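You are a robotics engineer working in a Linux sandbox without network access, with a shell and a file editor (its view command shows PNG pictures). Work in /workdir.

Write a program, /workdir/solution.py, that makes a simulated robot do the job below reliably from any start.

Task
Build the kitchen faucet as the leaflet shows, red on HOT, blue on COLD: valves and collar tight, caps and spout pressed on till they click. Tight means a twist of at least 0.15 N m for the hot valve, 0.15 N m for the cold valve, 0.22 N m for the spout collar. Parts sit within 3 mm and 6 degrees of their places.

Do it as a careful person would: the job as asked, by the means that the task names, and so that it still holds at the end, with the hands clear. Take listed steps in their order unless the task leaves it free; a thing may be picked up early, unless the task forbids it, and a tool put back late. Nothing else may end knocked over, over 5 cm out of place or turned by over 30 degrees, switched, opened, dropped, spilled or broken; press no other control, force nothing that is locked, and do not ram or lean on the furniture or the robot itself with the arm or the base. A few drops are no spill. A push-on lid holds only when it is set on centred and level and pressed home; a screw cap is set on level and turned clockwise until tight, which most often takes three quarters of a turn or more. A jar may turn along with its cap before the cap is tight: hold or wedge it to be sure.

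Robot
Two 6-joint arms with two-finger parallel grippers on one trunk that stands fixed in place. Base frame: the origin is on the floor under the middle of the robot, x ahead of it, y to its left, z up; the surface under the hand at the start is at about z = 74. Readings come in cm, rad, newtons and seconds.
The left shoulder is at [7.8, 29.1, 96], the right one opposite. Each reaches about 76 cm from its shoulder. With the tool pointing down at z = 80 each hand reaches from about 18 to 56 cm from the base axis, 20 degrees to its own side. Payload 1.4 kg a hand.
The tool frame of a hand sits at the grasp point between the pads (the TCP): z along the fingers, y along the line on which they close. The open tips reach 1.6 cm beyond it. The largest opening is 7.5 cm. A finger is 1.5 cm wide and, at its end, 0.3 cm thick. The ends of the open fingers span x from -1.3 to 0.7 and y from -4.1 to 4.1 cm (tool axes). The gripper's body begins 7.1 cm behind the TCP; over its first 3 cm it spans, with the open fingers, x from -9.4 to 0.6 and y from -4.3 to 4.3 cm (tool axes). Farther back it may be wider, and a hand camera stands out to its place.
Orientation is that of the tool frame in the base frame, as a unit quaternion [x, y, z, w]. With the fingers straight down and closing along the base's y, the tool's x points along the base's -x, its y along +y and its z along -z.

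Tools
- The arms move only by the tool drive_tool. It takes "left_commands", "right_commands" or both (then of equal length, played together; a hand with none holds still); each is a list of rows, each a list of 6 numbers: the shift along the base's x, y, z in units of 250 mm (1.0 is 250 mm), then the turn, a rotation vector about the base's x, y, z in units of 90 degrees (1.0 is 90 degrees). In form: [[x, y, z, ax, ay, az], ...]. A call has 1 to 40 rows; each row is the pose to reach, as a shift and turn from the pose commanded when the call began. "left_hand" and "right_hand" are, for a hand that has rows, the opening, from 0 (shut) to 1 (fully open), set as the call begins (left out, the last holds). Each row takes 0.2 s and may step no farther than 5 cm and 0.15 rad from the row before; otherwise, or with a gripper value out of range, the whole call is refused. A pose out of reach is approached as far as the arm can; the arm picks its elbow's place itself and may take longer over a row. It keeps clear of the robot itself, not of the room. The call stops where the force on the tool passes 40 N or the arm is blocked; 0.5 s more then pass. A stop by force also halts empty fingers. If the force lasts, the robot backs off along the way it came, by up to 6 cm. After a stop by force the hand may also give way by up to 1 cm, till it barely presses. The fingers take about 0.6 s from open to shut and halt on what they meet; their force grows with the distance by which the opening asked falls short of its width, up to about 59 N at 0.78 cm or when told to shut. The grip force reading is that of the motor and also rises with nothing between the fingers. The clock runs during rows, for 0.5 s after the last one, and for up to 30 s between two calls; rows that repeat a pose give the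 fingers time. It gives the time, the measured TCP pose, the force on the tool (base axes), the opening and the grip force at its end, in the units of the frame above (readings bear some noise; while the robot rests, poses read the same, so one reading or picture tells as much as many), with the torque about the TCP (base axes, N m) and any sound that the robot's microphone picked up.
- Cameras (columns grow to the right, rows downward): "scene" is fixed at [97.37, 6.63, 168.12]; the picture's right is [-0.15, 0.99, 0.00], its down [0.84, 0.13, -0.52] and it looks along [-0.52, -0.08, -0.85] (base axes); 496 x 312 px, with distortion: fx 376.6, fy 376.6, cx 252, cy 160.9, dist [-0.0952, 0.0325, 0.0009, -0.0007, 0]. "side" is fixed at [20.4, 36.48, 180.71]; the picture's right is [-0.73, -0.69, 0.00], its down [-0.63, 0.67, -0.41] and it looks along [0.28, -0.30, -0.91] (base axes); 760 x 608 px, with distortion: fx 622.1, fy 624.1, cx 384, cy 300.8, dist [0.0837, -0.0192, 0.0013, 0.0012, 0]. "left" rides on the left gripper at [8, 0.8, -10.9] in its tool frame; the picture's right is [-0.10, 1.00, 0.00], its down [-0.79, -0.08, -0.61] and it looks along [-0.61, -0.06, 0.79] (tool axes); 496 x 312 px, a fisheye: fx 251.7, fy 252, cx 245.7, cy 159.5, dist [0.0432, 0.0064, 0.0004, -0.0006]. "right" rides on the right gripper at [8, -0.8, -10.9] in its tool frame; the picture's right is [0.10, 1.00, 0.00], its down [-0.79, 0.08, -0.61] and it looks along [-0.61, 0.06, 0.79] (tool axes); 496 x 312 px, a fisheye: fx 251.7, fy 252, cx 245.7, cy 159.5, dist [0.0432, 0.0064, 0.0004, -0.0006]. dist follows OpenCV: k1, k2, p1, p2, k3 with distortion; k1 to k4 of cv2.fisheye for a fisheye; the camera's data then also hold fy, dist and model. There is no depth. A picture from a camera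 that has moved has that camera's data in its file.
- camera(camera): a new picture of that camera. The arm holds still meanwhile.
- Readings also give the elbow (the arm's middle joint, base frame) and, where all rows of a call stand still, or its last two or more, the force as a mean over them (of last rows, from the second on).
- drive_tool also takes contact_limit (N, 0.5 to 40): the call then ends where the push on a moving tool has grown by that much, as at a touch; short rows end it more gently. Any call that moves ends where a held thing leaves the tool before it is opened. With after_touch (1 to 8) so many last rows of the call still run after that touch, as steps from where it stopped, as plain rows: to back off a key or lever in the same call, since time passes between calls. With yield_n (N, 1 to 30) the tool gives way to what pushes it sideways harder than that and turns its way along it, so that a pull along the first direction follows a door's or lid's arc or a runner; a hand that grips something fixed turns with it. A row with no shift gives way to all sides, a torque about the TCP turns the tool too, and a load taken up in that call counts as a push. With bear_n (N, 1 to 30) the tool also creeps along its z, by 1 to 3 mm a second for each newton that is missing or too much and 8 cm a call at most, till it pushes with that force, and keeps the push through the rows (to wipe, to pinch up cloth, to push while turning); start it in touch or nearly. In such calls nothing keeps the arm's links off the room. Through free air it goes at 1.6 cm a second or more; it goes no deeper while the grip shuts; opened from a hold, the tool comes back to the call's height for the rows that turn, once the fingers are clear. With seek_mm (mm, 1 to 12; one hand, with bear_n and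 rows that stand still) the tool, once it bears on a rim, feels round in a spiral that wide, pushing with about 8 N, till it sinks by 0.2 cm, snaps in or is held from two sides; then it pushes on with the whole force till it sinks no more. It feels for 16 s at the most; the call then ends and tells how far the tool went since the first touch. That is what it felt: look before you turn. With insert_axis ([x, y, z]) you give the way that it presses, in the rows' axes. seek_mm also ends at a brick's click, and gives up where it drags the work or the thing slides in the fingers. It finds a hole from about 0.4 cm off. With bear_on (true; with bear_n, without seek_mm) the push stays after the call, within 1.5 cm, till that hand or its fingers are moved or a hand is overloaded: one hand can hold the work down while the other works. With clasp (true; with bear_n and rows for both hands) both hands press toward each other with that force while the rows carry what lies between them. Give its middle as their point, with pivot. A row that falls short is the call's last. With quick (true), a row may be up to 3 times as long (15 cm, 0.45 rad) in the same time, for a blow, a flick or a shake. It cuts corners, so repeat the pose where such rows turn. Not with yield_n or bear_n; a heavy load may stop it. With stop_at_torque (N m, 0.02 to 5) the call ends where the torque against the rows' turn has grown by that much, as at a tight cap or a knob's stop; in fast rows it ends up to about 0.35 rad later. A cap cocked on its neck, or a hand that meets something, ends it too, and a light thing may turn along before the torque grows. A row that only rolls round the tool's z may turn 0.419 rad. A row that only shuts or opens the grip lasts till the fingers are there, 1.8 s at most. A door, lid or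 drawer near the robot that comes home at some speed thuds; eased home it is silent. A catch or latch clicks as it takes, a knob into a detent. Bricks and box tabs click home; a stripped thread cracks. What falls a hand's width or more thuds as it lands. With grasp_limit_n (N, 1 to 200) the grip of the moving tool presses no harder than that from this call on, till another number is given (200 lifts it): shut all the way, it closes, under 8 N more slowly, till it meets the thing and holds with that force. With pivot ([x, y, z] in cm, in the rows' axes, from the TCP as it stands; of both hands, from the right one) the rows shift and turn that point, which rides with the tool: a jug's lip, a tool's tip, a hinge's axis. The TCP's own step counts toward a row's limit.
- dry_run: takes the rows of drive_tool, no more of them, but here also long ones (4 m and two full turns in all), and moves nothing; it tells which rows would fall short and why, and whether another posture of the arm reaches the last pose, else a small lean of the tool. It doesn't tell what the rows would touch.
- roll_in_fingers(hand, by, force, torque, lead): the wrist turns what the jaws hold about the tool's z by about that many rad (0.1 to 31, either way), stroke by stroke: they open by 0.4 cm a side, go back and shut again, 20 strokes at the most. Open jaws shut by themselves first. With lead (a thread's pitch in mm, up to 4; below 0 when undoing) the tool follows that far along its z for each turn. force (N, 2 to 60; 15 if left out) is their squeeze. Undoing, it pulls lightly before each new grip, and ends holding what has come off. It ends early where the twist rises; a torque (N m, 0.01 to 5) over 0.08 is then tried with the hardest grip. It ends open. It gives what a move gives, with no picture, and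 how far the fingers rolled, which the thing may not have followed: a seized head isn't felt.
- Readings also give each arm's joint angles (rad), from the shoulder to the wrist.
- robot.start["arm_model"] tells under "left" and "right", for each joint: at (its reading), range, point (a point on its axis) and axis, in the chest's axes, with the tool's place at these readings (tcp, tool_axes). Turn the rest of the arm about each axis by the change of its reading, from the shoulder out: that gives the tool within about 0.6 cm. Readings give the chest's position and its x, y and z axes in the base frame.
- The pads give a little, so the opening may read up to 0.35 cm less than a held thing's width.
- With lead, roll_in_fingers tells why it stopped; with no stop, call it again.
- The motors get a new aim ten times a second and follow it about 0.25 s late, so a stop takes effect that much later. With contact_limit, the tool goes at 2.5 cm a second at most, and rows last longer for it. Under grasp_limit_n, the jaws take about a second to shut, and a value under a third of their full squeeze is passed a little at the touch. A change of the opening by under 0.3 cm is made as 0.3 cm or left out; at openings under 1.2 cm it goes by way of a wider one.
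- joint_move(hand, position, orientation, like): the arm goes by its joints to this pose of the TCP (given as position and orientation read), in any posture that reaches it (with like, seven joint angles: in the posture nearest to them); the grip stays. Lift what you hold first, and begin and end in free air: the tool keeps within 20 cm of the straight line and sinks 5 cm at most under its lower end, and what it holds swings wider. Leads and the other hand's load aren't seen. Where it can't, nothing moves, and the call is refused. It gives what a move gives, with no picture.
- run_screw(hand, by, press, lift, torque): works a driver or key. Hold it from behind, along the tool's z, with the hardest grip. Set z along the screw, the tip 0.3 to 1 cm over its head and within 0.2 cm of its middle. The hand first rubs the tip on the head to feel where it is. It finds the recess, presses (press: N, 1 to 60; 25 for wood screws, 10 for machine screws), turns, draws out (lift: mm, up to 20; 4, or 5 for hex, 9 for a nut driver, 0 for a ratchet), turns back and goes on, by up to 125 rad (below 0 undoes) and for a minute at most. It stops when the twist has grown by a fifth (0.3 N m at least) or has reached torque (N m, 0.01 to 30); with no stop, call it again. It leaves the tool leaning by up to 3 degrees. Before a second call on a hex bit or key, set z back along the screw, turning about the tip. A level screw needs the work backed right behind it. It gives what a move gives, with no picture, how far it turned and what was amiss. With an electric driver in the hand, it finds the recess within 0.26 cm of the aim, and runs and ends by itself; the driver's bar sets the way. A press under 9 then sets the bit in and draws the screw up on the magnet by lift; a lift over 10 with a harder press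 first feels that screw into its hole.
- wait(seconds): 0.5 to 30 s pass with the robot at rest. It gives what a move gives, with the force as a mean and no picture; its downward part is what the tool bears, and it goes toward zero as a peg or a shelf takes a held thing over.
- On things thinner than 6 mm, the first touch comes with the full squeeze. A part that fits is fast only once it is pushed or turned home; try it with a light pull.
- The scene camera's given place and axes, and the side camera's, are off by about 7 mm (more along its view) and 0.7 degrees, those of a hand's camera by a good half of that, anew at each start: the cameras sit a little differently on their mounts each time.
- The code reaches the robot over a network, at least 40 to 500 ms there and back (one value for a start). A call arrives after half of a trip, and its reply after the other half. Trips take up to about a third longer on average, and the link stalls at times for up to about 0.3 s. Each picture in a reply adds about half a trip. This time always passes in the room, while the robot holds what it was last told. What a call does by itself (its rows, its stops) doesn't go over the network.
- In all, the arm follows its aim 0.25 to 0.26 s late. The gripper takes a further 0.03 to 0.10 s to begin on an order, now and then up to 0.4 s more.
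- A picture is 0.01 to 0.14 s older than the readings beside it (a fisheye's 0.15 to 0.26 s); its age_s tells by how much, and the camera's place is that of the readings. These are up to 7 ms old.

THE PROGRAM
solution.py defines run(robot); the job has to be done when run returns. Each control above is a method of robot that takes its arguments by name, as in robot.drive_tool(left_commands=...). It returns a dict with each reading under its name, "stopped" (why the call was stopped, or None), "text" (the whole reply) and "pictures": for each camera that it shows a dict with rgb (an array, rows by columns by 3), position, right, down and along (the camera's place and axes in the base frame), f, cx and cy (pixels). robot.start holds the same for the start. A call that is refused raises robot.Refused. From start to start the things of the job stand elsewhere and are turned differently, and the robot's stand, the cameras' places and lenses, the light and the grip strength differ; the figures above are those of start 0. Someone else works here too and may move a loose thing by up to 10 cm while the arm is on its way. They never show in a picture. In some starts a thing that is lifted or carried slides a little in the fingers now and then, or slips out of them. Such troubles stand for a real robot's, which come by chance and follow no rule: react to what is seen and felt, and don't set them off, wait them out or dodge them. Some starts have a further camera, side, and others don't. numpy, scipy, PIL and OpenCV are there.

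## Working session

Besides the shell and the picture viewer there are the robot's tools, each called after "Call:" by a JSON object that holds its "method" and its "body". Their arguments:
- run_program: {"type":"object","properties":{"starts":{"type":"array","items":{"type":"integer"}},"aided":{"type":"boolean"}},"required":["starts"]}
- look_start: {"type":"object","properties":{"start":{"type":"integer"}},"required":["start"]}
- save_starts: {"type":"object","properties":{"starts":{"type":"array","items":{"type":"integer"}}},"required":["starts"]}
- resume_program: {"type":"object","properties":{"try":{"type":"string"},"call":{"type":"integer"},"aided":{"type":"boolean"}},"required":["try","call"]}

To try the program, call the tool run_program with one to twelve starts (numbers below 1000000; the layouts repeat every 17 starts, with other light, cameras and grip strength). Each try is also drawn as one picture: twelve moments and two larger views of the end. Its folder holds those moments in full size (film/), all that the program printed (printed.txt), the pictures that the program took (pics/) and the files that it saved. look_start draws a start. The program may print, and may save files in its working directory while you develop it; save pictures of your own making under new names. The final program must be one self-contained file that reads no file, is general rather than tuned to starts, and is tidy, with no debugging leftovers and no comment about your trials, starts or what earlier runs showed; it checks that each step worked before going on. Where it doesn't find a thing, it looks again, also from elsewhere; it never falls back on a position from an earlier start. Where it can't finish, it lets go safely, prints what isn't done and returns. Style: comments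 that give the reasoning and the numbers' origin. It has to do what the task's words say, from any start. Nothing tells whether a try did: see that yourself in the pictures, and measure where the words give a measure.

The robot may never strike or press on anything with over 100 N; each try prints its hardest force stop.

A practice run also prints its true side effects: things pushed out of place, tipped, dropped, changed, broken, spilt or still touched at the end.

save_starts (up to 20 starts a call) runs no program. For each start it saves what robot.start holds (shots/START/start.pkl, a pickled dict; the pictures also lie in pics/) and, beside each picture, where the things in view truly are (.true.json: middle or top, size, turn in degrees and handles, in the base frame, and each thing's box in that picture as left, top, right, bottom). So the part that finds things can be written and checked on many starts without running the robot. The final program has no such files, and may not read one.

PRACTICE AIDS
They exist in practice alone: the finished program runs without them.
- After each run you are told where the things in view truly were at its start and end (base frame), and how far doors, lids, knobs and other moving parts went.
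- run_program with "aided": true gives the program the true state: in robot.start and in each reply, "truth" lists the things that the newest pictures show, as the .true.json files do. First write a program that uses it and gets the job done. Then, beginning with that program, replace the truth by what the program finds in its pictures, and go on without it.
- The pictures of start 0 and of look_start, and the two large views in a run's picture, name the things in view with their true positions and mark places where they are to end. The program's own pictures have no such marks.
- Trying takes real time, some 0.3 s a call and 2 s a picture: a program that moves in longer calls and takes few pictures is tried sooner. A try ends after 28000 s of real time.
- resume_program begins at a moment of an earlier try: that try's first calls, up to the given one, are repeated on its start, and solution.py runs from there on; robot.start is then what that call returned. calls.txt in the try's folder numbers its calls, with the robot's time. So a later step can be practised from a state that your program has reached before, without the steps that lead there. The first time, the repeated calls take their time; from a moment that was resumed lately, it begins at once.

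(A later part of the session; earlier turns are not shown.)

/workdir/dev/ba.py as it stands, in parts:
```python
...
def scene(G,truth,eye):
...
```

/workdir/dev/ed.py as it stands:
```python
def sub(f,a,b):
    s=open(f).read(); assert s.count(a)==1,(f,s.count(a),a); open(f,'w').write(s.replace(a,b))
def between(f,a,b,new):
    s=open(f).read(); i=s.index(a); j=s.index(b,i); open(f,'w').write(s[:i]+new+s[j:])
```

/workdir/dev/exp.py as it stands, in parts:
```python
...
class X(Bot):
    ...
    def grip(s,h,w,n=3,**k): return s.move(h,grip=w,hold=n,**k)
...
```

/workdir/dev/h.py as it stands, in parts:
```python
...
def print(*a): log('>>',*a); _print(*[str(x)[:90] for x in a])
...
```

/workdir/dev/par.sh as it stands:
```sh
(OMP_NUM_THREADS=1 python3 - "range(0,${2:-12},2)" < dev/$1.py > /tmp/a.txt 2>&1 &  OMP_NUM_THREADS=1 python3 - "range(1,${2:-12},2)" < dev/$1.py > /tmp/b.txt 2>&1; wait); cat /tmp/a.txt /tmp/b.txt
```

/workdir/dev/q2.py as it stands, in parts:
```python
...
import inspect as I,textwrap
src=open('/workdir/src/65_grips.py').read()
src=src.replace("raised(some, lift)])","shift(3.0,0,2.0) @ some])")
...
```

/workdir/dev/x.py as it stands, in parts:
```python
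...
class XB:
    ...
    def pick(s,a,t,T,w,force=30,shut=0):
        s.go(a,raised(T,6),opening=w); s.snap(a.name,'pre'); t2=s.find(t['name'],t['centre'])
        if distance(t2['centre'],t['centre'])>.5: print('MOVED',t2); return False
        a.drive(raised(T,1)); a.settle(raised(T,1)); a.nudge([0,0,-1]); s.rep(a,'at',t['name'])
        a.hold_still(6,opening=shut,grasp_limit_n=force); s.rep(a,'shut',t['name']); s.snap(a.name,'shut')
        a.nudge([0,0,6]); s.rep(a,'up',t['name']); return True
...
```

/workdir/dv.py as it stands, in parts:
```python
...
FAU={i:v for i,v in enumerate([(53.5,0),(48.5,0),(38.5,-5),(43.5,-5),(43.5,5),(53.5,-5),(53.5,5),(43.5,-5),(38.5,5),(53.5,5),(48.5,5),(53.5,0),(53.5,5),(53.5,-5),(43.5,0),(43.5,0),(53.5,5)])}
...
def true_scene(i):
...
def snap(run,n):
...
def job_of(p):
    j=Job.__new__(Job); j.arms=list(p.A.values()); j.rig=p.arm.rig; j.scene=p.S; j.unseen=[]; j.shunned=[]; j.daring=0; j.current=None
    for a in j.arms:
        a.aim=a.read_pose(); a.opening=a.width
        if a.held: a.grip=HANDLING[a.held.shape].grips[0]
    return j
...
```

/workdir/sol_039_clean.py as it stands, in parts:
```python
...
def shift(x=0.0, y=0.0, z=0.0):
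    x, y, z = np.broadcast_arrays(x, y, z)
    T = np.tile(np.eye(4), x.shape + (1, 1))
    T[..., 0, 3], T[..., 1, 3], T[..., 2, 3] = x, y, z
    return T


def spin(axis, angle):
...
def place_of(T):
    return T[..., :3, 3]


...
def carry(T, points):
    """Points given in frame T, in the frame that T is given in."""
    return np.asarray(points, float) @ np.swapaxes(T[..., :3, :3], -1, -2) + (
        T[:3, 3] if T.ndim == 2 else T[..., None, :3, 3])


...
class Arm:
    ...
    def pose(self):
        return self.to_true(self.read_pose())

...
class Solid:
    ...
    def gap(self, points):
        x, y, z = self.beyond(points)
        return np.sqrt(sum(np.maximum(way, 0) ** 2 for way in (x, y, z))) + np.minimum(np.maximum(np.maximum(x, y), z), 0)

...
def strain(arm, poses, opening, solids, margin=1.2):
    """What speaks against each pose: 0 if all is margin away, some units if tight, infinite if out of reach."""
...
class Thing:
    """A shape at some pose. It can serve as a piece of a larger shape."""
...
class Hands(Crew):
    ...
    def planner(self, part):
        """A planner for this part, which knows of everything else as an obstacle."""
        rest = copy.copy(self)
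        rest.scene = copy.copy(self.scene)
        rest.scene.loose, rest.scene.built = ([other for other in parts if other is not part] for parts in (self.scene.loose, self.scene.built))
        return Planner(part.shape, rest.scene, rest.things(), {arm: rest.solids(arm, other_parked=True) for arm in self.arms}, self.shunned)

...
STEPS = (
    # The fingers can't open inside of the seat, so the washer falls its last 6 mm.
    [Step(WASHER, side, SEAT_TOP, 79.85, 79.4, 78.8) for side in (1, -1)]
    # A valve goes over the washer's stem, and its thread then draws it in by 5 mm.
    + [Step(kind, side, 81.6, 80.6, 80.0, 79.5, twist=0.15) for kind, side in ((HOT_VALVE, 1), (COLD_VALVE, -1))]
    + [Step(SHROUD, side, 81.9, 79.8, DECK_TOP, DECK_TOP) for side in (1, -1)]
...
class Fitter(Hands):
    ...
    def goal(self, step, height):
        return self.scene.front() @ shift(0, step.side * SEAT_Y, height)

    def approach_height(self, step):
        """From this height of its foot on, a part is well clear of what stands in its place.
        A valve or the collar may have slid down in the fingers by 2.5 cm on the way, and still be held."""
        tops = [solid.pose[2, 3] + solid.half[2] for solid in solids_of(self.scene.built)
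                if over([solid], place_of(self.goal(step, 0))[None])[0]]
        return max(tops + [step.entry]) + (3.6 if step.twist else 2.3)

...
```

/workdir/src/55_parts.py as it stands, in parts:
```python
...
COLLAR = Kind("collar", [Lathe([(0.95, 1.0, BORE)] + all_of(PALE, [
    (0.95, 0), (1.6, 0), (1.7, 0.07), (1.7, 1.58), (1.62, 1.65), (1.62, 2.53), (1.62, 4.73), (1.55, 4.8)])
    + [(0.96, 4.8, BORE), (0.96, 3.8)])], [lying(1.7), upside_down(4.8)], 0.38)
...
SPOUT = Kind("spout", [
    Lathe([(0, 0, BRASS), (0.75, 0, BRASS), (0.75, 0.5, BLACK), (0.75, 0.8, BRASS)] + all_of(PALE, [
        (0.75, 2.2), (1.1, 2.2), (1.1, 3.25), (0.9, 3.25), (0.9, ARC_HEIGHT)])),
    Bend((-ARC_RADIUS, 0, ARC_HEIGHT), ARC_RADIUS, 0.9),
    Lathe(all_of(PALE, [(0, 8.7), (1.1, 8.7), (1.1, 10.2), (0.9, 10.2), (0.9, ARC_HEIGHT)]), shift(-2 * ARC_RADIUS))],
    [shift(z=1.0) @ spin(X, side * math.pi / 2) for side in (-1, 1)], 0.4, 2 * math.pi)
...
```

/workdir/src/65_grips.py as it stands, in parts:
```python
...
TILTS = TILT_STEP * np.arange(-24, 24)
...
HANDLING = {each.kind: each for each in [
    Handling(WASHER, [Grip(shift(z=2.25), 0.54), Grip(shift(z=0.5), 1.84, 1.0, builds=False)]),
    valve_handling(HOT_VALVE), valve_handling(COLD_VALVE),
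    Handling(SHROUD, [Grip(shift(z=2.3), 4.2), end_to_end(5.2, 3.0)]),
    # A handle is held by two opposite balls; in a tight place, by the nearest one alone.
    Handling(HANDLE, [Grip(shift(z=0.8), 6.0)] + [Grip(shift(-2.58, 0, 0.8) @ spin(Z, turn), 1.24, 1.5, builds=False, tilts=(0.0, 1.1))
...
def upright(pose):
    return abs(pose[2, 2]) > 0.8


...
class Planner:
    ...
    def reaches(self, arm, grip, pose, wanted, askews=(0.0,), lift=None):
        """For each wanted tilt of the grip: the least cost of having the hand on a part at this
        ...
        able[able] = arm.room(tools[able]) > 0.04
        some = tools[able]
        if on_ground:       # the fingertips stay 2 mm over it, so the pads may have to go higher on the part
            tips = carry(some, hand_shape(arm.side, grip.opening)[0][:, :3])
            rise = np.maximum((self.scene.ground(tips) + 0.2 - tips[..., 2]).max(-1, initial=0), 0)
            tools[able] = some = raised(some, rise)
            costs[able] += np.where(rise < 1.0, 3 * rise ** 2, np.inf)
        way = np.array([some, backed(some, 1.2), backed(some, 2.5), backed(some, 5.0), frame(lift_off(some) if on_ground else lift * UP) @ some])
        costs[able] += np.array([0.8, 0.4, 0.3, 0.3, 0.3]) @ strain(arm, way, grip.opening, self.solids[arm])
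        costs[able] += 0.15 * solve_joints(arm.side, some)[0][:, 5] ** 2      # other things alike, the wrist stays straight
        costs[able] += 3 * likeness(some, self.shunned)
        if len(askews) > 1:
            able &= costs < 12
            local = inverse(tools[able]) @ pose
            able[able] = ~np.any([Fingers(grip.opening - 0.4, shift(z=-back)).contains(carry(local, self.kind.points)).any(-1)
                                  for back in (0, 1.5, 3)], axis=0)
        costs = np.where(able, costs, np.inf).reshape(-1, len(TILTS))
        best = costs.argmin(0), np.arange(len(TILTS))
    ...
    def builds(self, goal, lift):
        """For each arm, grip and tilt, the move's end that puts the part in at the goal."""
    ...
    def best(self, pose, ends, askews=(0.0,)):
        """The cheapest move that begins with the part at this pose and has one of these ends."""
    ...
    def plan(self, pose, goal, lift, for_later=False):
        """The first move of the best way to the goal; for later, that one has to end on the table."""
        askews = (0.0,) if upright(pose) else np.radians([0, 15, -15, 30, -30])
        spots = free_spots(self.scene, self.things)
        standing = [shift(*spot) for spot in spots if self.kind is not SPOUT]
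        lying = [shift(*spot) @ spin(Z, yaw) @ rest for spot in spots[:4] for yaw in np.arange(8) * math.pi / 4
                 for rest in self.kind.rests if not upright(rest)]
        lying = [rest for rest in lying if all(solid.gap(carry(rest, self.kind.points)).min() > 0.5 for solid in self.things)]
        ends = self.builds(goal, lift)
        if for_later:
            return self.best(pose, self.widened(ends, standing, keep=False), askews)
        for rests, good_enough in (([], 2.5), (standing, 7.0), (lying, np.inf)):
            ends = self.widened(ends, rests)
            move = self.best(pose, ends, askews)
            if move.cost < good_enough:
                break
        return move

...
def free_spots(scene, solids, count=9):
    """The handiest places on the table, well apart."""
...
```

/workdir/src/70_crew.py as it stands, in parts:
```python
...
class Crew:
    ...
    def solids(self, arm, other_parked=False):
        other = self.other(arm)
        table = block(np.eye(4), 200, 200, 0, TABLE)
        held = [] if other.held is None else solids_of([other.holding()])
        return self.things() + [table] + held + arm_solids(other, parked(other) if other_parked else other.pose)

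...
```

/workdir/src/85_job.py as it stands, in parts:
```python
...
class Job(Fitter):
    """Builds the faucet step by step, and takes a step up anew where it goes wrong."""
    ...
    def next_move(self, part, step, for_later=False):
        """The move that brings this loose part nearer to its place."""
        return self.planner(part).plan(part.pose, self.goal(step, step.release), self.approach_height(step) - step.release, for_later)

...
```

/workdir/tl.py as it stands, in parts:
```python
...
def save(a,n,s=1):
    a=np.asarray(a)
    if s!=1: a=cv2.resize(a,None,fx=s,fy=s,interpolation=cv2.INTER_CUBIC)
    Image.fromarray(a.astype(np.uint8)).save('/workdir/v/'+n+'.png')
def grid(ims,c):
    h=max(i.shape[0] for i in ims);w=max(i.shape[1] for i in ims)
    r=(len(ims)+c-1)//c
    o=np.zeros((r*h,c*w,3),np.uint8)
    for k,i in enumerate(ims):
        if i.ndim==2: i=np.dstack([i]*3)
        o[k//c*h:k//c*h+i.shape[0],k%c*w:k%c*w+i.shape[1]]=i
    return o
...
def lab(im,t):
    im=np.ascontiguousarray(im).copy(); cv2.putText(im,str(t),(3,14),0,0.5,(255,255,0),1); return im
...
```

```bash
cd /workdir; python3 - <<E
exec(open('dev/ed.py').read())
sub('src/65_grips.py',"""        costs[able] += np.array([0.8, 0.4, 0.3, 0.3, 0.3]) @ strain(arm, way, grip.opening, self.solids[arm])
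""","""        strains = strain(arm, way, grip.opening, self.solids[arm])
        if on_ground:       # a neighbour that stands between the open fingers' heels would be caught as they shut
            strains[0] = np.maximum(strains[0], strain(arm, some, grip.width, self.solids[arm]))
        costs[able] += np.array([0.8, 0.4, 0.3, 0.3, 0.3]) @ strains
""")
E
python3 - <<E
from dv import *
p=snap('041_start94',21); j=job_of(p); j.parts={}; j.left=[]
j.scene.built+= [] 
part=[q for q in j.scene.loose if q.shape is COLLAR][0]
for q in j.scene.loose: q.rating=.9
t=time.time(); m=j.next_move(part,STEPS[11]); print(m.arm.name,m.cost,m.risk,math.degrees(math.acos(-m.pick[2,2])),m.rest is None,time.time()-t)
ims=[]
for run,ns in (('041_start92',(56,58,60,61)),('041_start104',(47,49,51,52))):
    for n in ns:
        p=snap(run,n); ims.append(lab(p.rgb,f'{run} {n} {p.arm.name} {p.tag}'))
save(grid(ims,4),'s')
E
```

```text
right 2.2166911826000972 0.04456751580701047 45.00000923580813 False 2.0023186206817627
```

View /workdir/v/s.png

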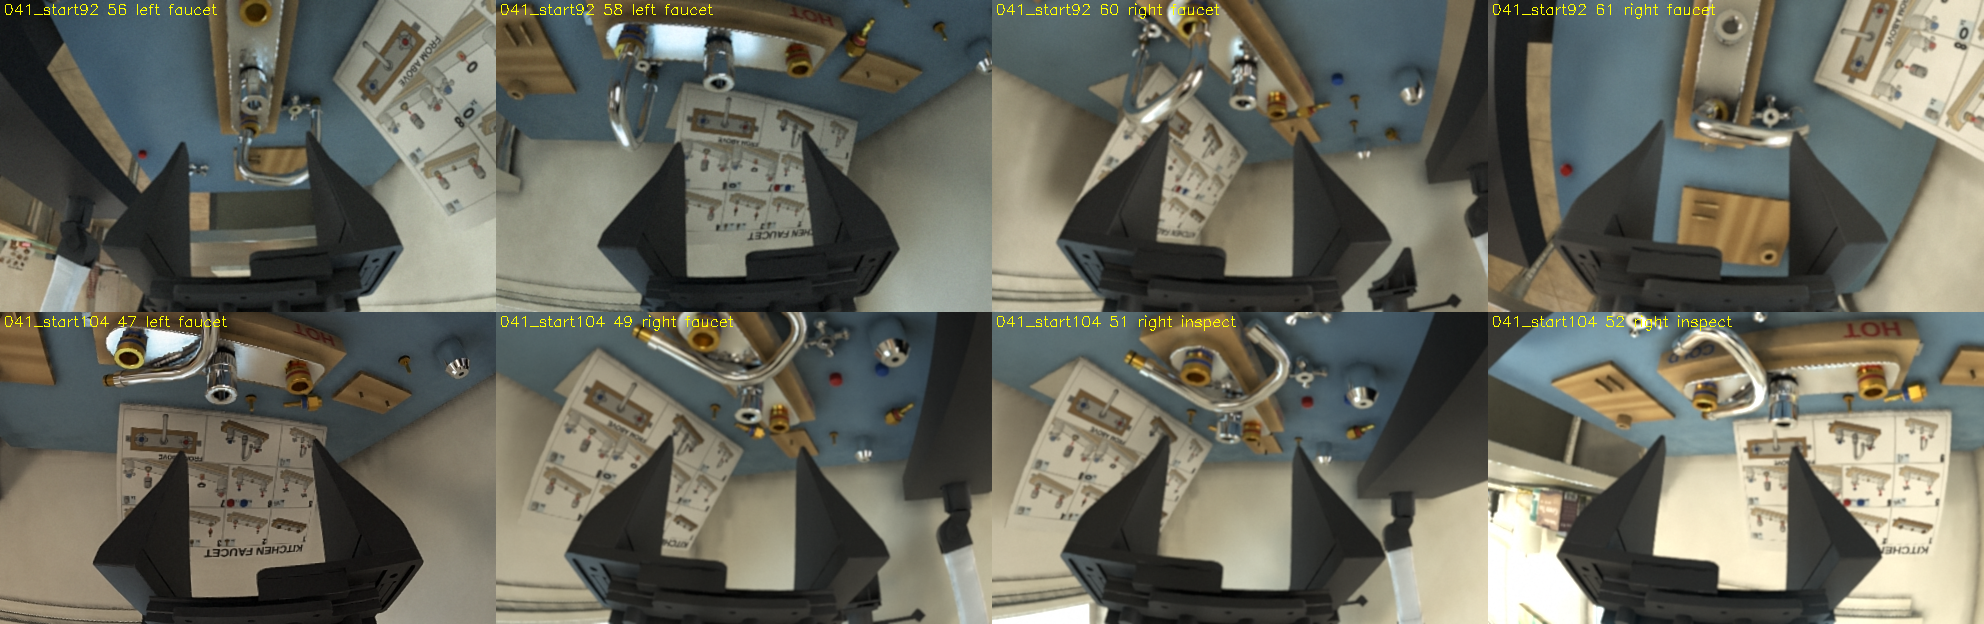

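```bash
cd /workdir; python3 - <<E
from dv import *
p=snap('041_start104',53); j=job_of(p); j.parts={}; j.left=[]
p2=snap('041_start104',52)
part=[q for q in p2.S.loose if q.shape is SPOUT][0]; part.rating=.9
print([q.shape.name for q in j.scene.built])
for variant in (0,1,2):
    j=job_of(snap('041_start104',52)); j.parts={}; j.left=[]
    j.scene.loose=[q for q in j.scene.loose if q.shape is not SPOUT and variant==0]+[part]
    if variant==2: j.scene.built=[Thing(e.kind,j.goal(e,e.seated)) for e in STEPS[:-1]]
    t=time.time(); m=j.next_move(part,STEPS[12]); print(variant,m.arm and (m.arm.name,HANDLING[SPOUT].grips.index(m.grip),m.cost,m.risk,math.degrees(math.acos(-m.pick[2,2])),m.rest is None),time.time()-t)
E
```

```text
['seal', 'collar']
0 None 8.404989004135132
1 None 9.449290752410889
2 None 12.158747434616089
```

```bash
cd /workdir; python3 - <<E
from dv import *
p2=snap('041_start104',52)
part=[q for q in p2.S.loose if q.shape is SPOUT][0]; part.rating=.9
print(part.pose, p2.S.faucet.pose)
j=job_of(p2); j.parts={}; j.left=[]; j.scene.loose=[part]
P=j.planner(part); H=HANDLING[SPOUT]
for arm in j.arms:
  for k,g in enumerate(H.grips):
    c,t=P.reaches(arm,g,part.pose,~H.barred[g],np.radians([0,15,-15,30,-30]))
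    tools=part.pose@g.tools
    print(arm.name,k,'min',c.min().round(1),'free tilts',(~H.barred[g]).sum(),'y.z',tools[0,2,1].round(2),'place',place_of(part.pose@g.place), 'down',((tools[:,2,2]<-.35)&~H.barred[g]).sum())
E
grep -n "def ground" -A12 src/60_scene.py; grep -n "def planner" -A8 src/*.py
```

```text
[[  0.82   0.27  -0.51  46.1 ]
 [  0.43   0.3    0.85 -18.47]
 [  0.38  -0.91   0.13  78.2 ]
 [  0.     0.     0.     1.  ]] [[ 1.   -0.01  0.   38.82]
 [ 0.01  1.    0.   -4.62]
 [ 0.    0.    1.    0.  ]
 [ 0.    0.    0.    1.  ]]
left 0 min inf free tilts 27 y.z -0.91 place [36.34 -6.57 79.3 ] down 8
left 1 min inf free tilts 29 y.z -0.91 place [34.01 -6.8  78.54] down 8
left 2 min inf free tilts 31 y.z -0.91 place [31.94 -8.2  77.47] down 5
left 3 min inf free tilts 34 y.z -0.91 place [ 30.95 -10.23  76.5 ] down 1
left 4 min inf free tilts 28 y.z 0.91 place [36.34 -6.57 79.3 ] down 8
left 5 min inf free tilts 38 y.z 0.38 place [ 42.77 -12.95  79.06] down 18
left 6 min inf free tilts 38 y.z -0.38 place [ 42.77 -12.95  79.06] down 11
left 7 min inf free tilts 24 y.z -0.4 place [39.29 -7.86 79.73] down 12
left 8 min 3.5 free tilts 22 y.z 0.4 place [39.29 -7.86 79.73] down 10
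left 9 min 2.7 free tilts 22 y.z -0.24 place [34.76 -6.61 78.82] down 10
left 10 min 1.5 free tilts 21 y.z 0.24 place [34.76 -6.61 78.82] down 8
left 11 min 0.2 free tilts 22 y.z 0.15 place [31.08 -9.73 76.71] down 11
left 12 min 1.9 free tilts 22 y.z -0.15 place [31.08 -9.73 76.71] down 9
right 0 min inf free tilts 27 y.z -0.91 place [36.34 -6.57 79.3 ] down 8
right 1 min inf free tilts 29 y.z -0.91 place [34.01 -6.8  78.54] down 8
right 2 min inf free tilts 31 y.z -0.91 place [31.94 -8.2  77.47] down 5
right 3 min inf free tilts 34 y.z -0.91 place [ 30.95 -10.23  76.5 ] down 1
right 4 min inf free tilts 28 y.z 0.91 place [36.34 -6.57 79.3 ] down 8
right 5 min 5.2 free tilts 38 y.z 0.38 place [ 42.77 -12.95  79.06] down 18
right 6 min inf free tilts 38 y.z -0.38 place [ 42.77 -12.95  79.06] down 11
right 7 min 9.7 free tilts 24 y.z -0.4 place [39.29 -7.86 79.73] down 12
right 8 min 2.7 free tilts 22 y.z 0.4 place [39.29 -7.86 79.73] down 10
right 9 min inf free tilts 22 y.z -0.24 place [34.76 -6.61 78.82] down 10
right 10 min 2.3 free tilts 21 y.z 0.24 place [34.76 -6.61 78.82] down 8
right 11 min 1.9 free tilts 22 y.z 0.15 place [31.08 -9.73 76.71] down 11
right 12 min 0.1 free tilts 22 y.z -0.15 place [31.08 -9.73 76.71] down 9
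177:    def ground(self, places, margin=0.0):
178-        """The height of what a part would rest on at these places, or within margin of them."""
179-        height = np.full(places.shape[:-1], TABLE)
180-        for solid in (placed(self.spout_board, SPOUT_BOARD[:1]) + placed(self.valve_board, VALVE_BOARD[:1])
181-                      + self.on_faucet(FAUCET_STEPS)):
182-            height[over([solid], places, margin)] = solid.pose[2, 3] + solid.half[2]
183-        return height
184-
185-    def to_edge(self, places):
186-        """How far places are from the table's front edge, the only one that a part can fall over."""
187-        return carry(inverse(self.faucet.pose), places)[..., 0] + TABLE_TOP.half[0] - TABLE_TOP.pose[0, 3]
188-
189-    def hazard(self, places):
src/75_hands.py:12:    def planner(self, part):
src/75_hands.py-13-        """A planner for this part, which knows of everything else as an obstacle."""
src/75_hands.py-14-        rest = copy.copy(self)
src/75_hands.py-15-        rest.scene = copy.copy(self.scene)
src/75_hands.py-16-        rest.scene.loose, rest.scene.built = ([other for other in parts if other is not part] for parts in (self.scene.loose, self.scene.built))
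src/75_hands.py-17-        return Planner(part.shape, rest.scene, rest.things(), {arm: rest.solids(arm, other_parked=True) for arm in self.arms}, self.shunned)
src/75_hands.py-18-
src/75_hands.py-19-    def approach(self, arm, goal):
src/75_hands.py-20-        """Move gently to the goal; tells whether the hand got there without meeting anything."""
```

```bash
cd /workdir; cat > dev/s6.py <<'E'
from dv import *
import sys
H=HANDLING[SPOUT]
for i in eval(sys.argv[1]):
    S,A=true_scene(i); j=Job.__new__(Job); j.arms=list(A.values()); j.rig=j.arms[0].rig; j.scene=S; j.unseen=[]; j.shunned=[]; j.daring=0; S.hot_is_left=True
    part=[q for q in S.loose if q.shape is SPOUT][0]; S.loose=[part]; S.built=[Thing(e.kind,j.goal(e,e.seated)) for e in STEPS[:-1]]
    P=j.planner(part); step=STEPS[-1]; t=time.time()
    ends=P.builds(j.goal(step,step.release), j.approach_height(step)-step.release)
    out=[f"{a.name[0]}{H.grips.index(g)}:{min(m.cost for m in ms):.1f}@{np.degrees(TILTS[np.argmin([m.cost for m in ms])]):.0f}" for (a,g),ms in ends.items() if H.grips.index(g) in (5,6)]
    spots=free_spots(S,P.things)
    lying=[shift(*spot)@spin(Z,yaw)@rest for spot in spots[:4] for yaw in np.arange(8)*math.pi/4 for rest in SPOUT.rests if not upright(rest)]
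    n=len(lying); lying=[r for r in lying if all(s.gap(carry(r,SPOUT.points)).min()>.5 for s in P.things)]
    c=np.sort([P.best(r,ends).cost for r in lying])
    print(i,FAU[i],out,n,len(lying),c[:5],round(time.time()-t))
E
sh dev/par.sh s6 17
```

```text
0 (53.5, 0) ['l5:5.5@68', 'l6:4.5@-30', 'r5:4.5@-30', 'r6:5.5@68'] 64 53 [7.38 7.4  7.42 7.5  7.5 ] 21
2 (38.5, -5) ['l5:5.5@68', 'l6:inf@-180', 'r5:3.7@-22', 'r6:5.5@68'] 64 27 [11.59 13.07 30.99 32.19 41.02] 11
4 (43.5, 5) ['l5:5.6@68', 'l6:2.5@-15', 'r5:inf@-180', 'r6:5.5@68'] 64 35 [7.4  7.43 7.51 7.57 7.71] 14
6 (53.5, 5) ['l5:5.6@68', 'l6:2.7@-22', 'r5:inf@-180', 'r6:5.5@68'] 64 51 [7.43 7.46 7.46 7.49 7.56] 20
8 (38.5, 5) ['l5:5.5@68', 'l6:3.7@-22', 'r5:inf@-180', 'r6:5.5@68'] 64 26 [13.07 30.99 32.19 41.02 57.86] 11
10 (48.5, 5) ['l5:5.6@68', 'l6:2.1@-15', 'r5:inf@-180', 'r6:5.5@68'] 64 49 [7.3  7.32 7.35 7.4  7.47] 20
12 (53.5, 5) ['l5:5.6@68', 'l6:2.7@-22', 'r5:inf@-180', 'r6:5.5@68'] 64 56 [7.39 7.43 7.46 7.46 7.47] 22
14 (43.5, 0) ['l5:5.5@68', 'l6:inf@-180', 'r5:inf@-180', 'r6:5.5@68'] 64 26 [ 8.58  8.58  8.8   8.8  32.88] 10
16 (53.5, 5) ['l5:5.6@68', 'l6:2.7@-22', 'r5:inf@-180', 'r6:5.5@68'] 64 56 [7.39 7.43 7.46 7.46 7.47] 22
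1 (48.5, 0) ['l5:5.5@68', 'l6:4.9@-30', 'r5:4.9@-30', 'r6:5.5@68'] 64 50 [7.39 7.5  7.5  7.53 7.56] 20
3 (43.5, -5) ['l5:5.5@68', 'l6:inf@-180', 'r5:2.5@-15', 'r6:5.6@68'] 64 35 [7.4  7.43 7.51 7.57 7.71] 14
5 (53.5, -5) ['l5:5.5@68', 'l6:inf@-180', 'r5:2.7@-22', 'r6:5.6@68'] 64 61 [7.37 7.39 7.39 7.43 7.46] 24
7 (43.5, -5) ['l5:5.5@68', 'l6:inf@-180', 'r5:2.5@-15', 'r6:5.6@68'] 64 35 [7.4  7.43 7.51 7.57 7.71] 14
9 (53.5, 5) ['l5:5.6@68', 'l6:2.7@-22', 'r5:inf@-180', 'r6:5.5@68'] 64 46 [7.39 7.55 7.56 7.64 7.64] 19
11 (53.5, 0) ['l5:5.5@68', 'l6:4.5@-30', 'r5:4.5@-30', 'r6:5.5@68'] 64 60 [7.38 7.38 7.4  7.4  7.42] 24
13 (53.5, -5) ['l5:5.5@68', 'l6:inf@-180', 'r5:2.7@-22', 'r6:5.6@68'] 64 58 [7.37 7.39 7.39 7.43 7.46] 22
15 (43.5, 0) ['l5:5.5@68', 'l6:inf@-180', 'r5:inf@-180', 'r6:5.5@68'] 64 26 [ 8.58  8.58  8.8   8.8  32.88] 10
```

```bash
cd /workdir; sed -i 's/for spot in spots\[:4\]/for spot in spots/; s/print(i,FAU\[i\],out,n,len(lying),c\[:5\]/print(i,FAU[i],np.array(spots)[:,:2].round().tolist(),n,len(lying),c[:8]/' dev/s6.py; (OMP_NUM_THREADS=1 python3 - "[2,14]" < dev/s6.py & OMP_NUM_THREADS=1 python3 - "[8,3]" < dev/s6.py; wait)
```

```text
2 (38.5, -5) [[26.0, -2.0], [26.0, 6.0], [26.0, -10.0], [27.0, 14.0], [28.0, 22.0], [26.0, -17.0], [30.0, 36.0], [52.0, 36.0], [39.0, 37.0]] 144 68 [ 7.36  7.5   7.59  7.99  7.99  8.13 10.44 11.59] 27
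14 (43.5, 0) [[30.0, -6.0], [30.0, 6.0], [30.0, -14.0], [30.0, 14.0], [26.0, 0.0], [35.0, 40.0], [32.0, 21.0], [30.0, -21.0], [34.0, 33.0]] 144 91 [7.32 7.32 7.38 7.38 7.39 7.39 7.51 7.51] 37
8 (38.5, 5) [[26.0, 2.0], [26.0, -6.0], [26.0, 10.0], [27.0, -14.0], [30.0, 46.0], [28.0, -22.0], [26.0, 17.0], [28.0, 38.0], [28.0, -36.0]] 144 75 [ 7.59  7.83  7.88  7.89  7.99  9.62 10.23 10.44] 30
3 (43.5, -5) [[30.0, -6.0], [30.0, 7.0], [30.0, -14.0], [26.0, 1.0], [32.0, 14.0], [34.0, -46.0], [35.0, 36.0], [34.0, 22.0], [30.0, -22.0]] 144 84 [7.36 7.4  7.42 7.43 7.51 7.55 7.57 7.61] 35
```

```bash
cd /workdir; python3 - <<E
exec(open('dev/ed.py').read())
sub('src/65_grips.py',"""        standing = [shift(*spot) for spot in spots if self.kind is not SPOUT]
        lying = [shift(*spot) @ spin(Z, yaw) @ rest for spot in spots[:4] for yaw in np.arange(8) * math.pi / 4
""","""        standing = [shift(*spot) for spot in spots if self.kind is not SPOUT]      # that can't stand, and needs a wider choice
        lying = [shift(*spot) @ spin(Z, yaw) @ rest for spot in (spots[:4] if standing else spots) for yaw in np.arange(8) * math.pi / 4
""")
E
time sh dev/par.sh p4 17 | cut -c1-250; cat dev/p4.py
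```

```text
0: hot valve [5.6, 2.4] | hot handle [6.5, 0.9] | 
2: hot valve [7.2, 2.1, 0.0] | collar [3.4, 1.8, 0.0] | 
4: 
6: cold valve [5.1, 0.2] | 
8: <RISK hot handle 11.6> hot handle [13.6] | 
10: cold valve [4.2, 0.0] | 
12: cold valve [5.9, 0.5] | 
14: cold valve [4.2, 1.9, 0.0] | 
16: 
1: 
3: cold valve [7.0, 2.6, 0.0] | 
5: [fwd cold cap 1.7 risk 0.1] 
7: cold valve [4.3, 2.0] | 
9: hot valve [4.1, 1.8, 0.1] | hot handle [4.6, 0.7] | 
11: cold valve [6.2, 0.1] | 
13: hot valve [5.2, 2.0] | cold valve [5.7, 2.0] | 
15: cold valve [4.3, 0.0] | 
from dv import *
# whole plan for every layout with true places: cost of each step's moves in order
for i in eval(sys.argv[1]):
    S,A=true_scene(i); j=Job.__new__(Job); j.arms=list(A.values()); j.rig=j.arms[0].rig; j.scene=S; j.unseen=[]; j.shunned=[]; line=f'{i}: '
    class Stop(Exception): pass
    def fetch(step,for_later=False):
        global line
        part=j.candidates(step)[0]; m=j.next_move(part,step,for_later); line+=f'[fwd {step.name} {m.cost:.1f} risk {m.risk:.1f}] '; part.pose=m.rest; raise Stop
    j.fetch=fetch
    for step in STEPS:
        try: j.bring_forward(step)
        except Stop: pass
    for step in STEPS:
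        part=j.candidates(step)[0]; cs=[]
        for k in range(4):
            m=j.next_move(part,step); cs.append(round(float(m.cost),1)); line+=f"<RISK {step.name} {m.risk:.1f}> "*bool(m.risk>4)
            if m.rest is None: break
            part.pose=m.rest
        S.loose.remove(part); S.built.append(Thing(step.kind,j.goal(step,step.seated)))
        if max(cs)>4 or len(cs)>2: line+=f'{step.name} {cs} | '
    print(line,flush=True)
real	3m42.377s
user	6m54.343s
sys	0m0.469s
```

```bash
cd /workdir; cat src/*.py > solution.py; python3 -m py_compile solution.py; cp solution.py sol_042_clean.py; rm -rf src_old15; cp -r src src_old15
```

```text
(no output)
```

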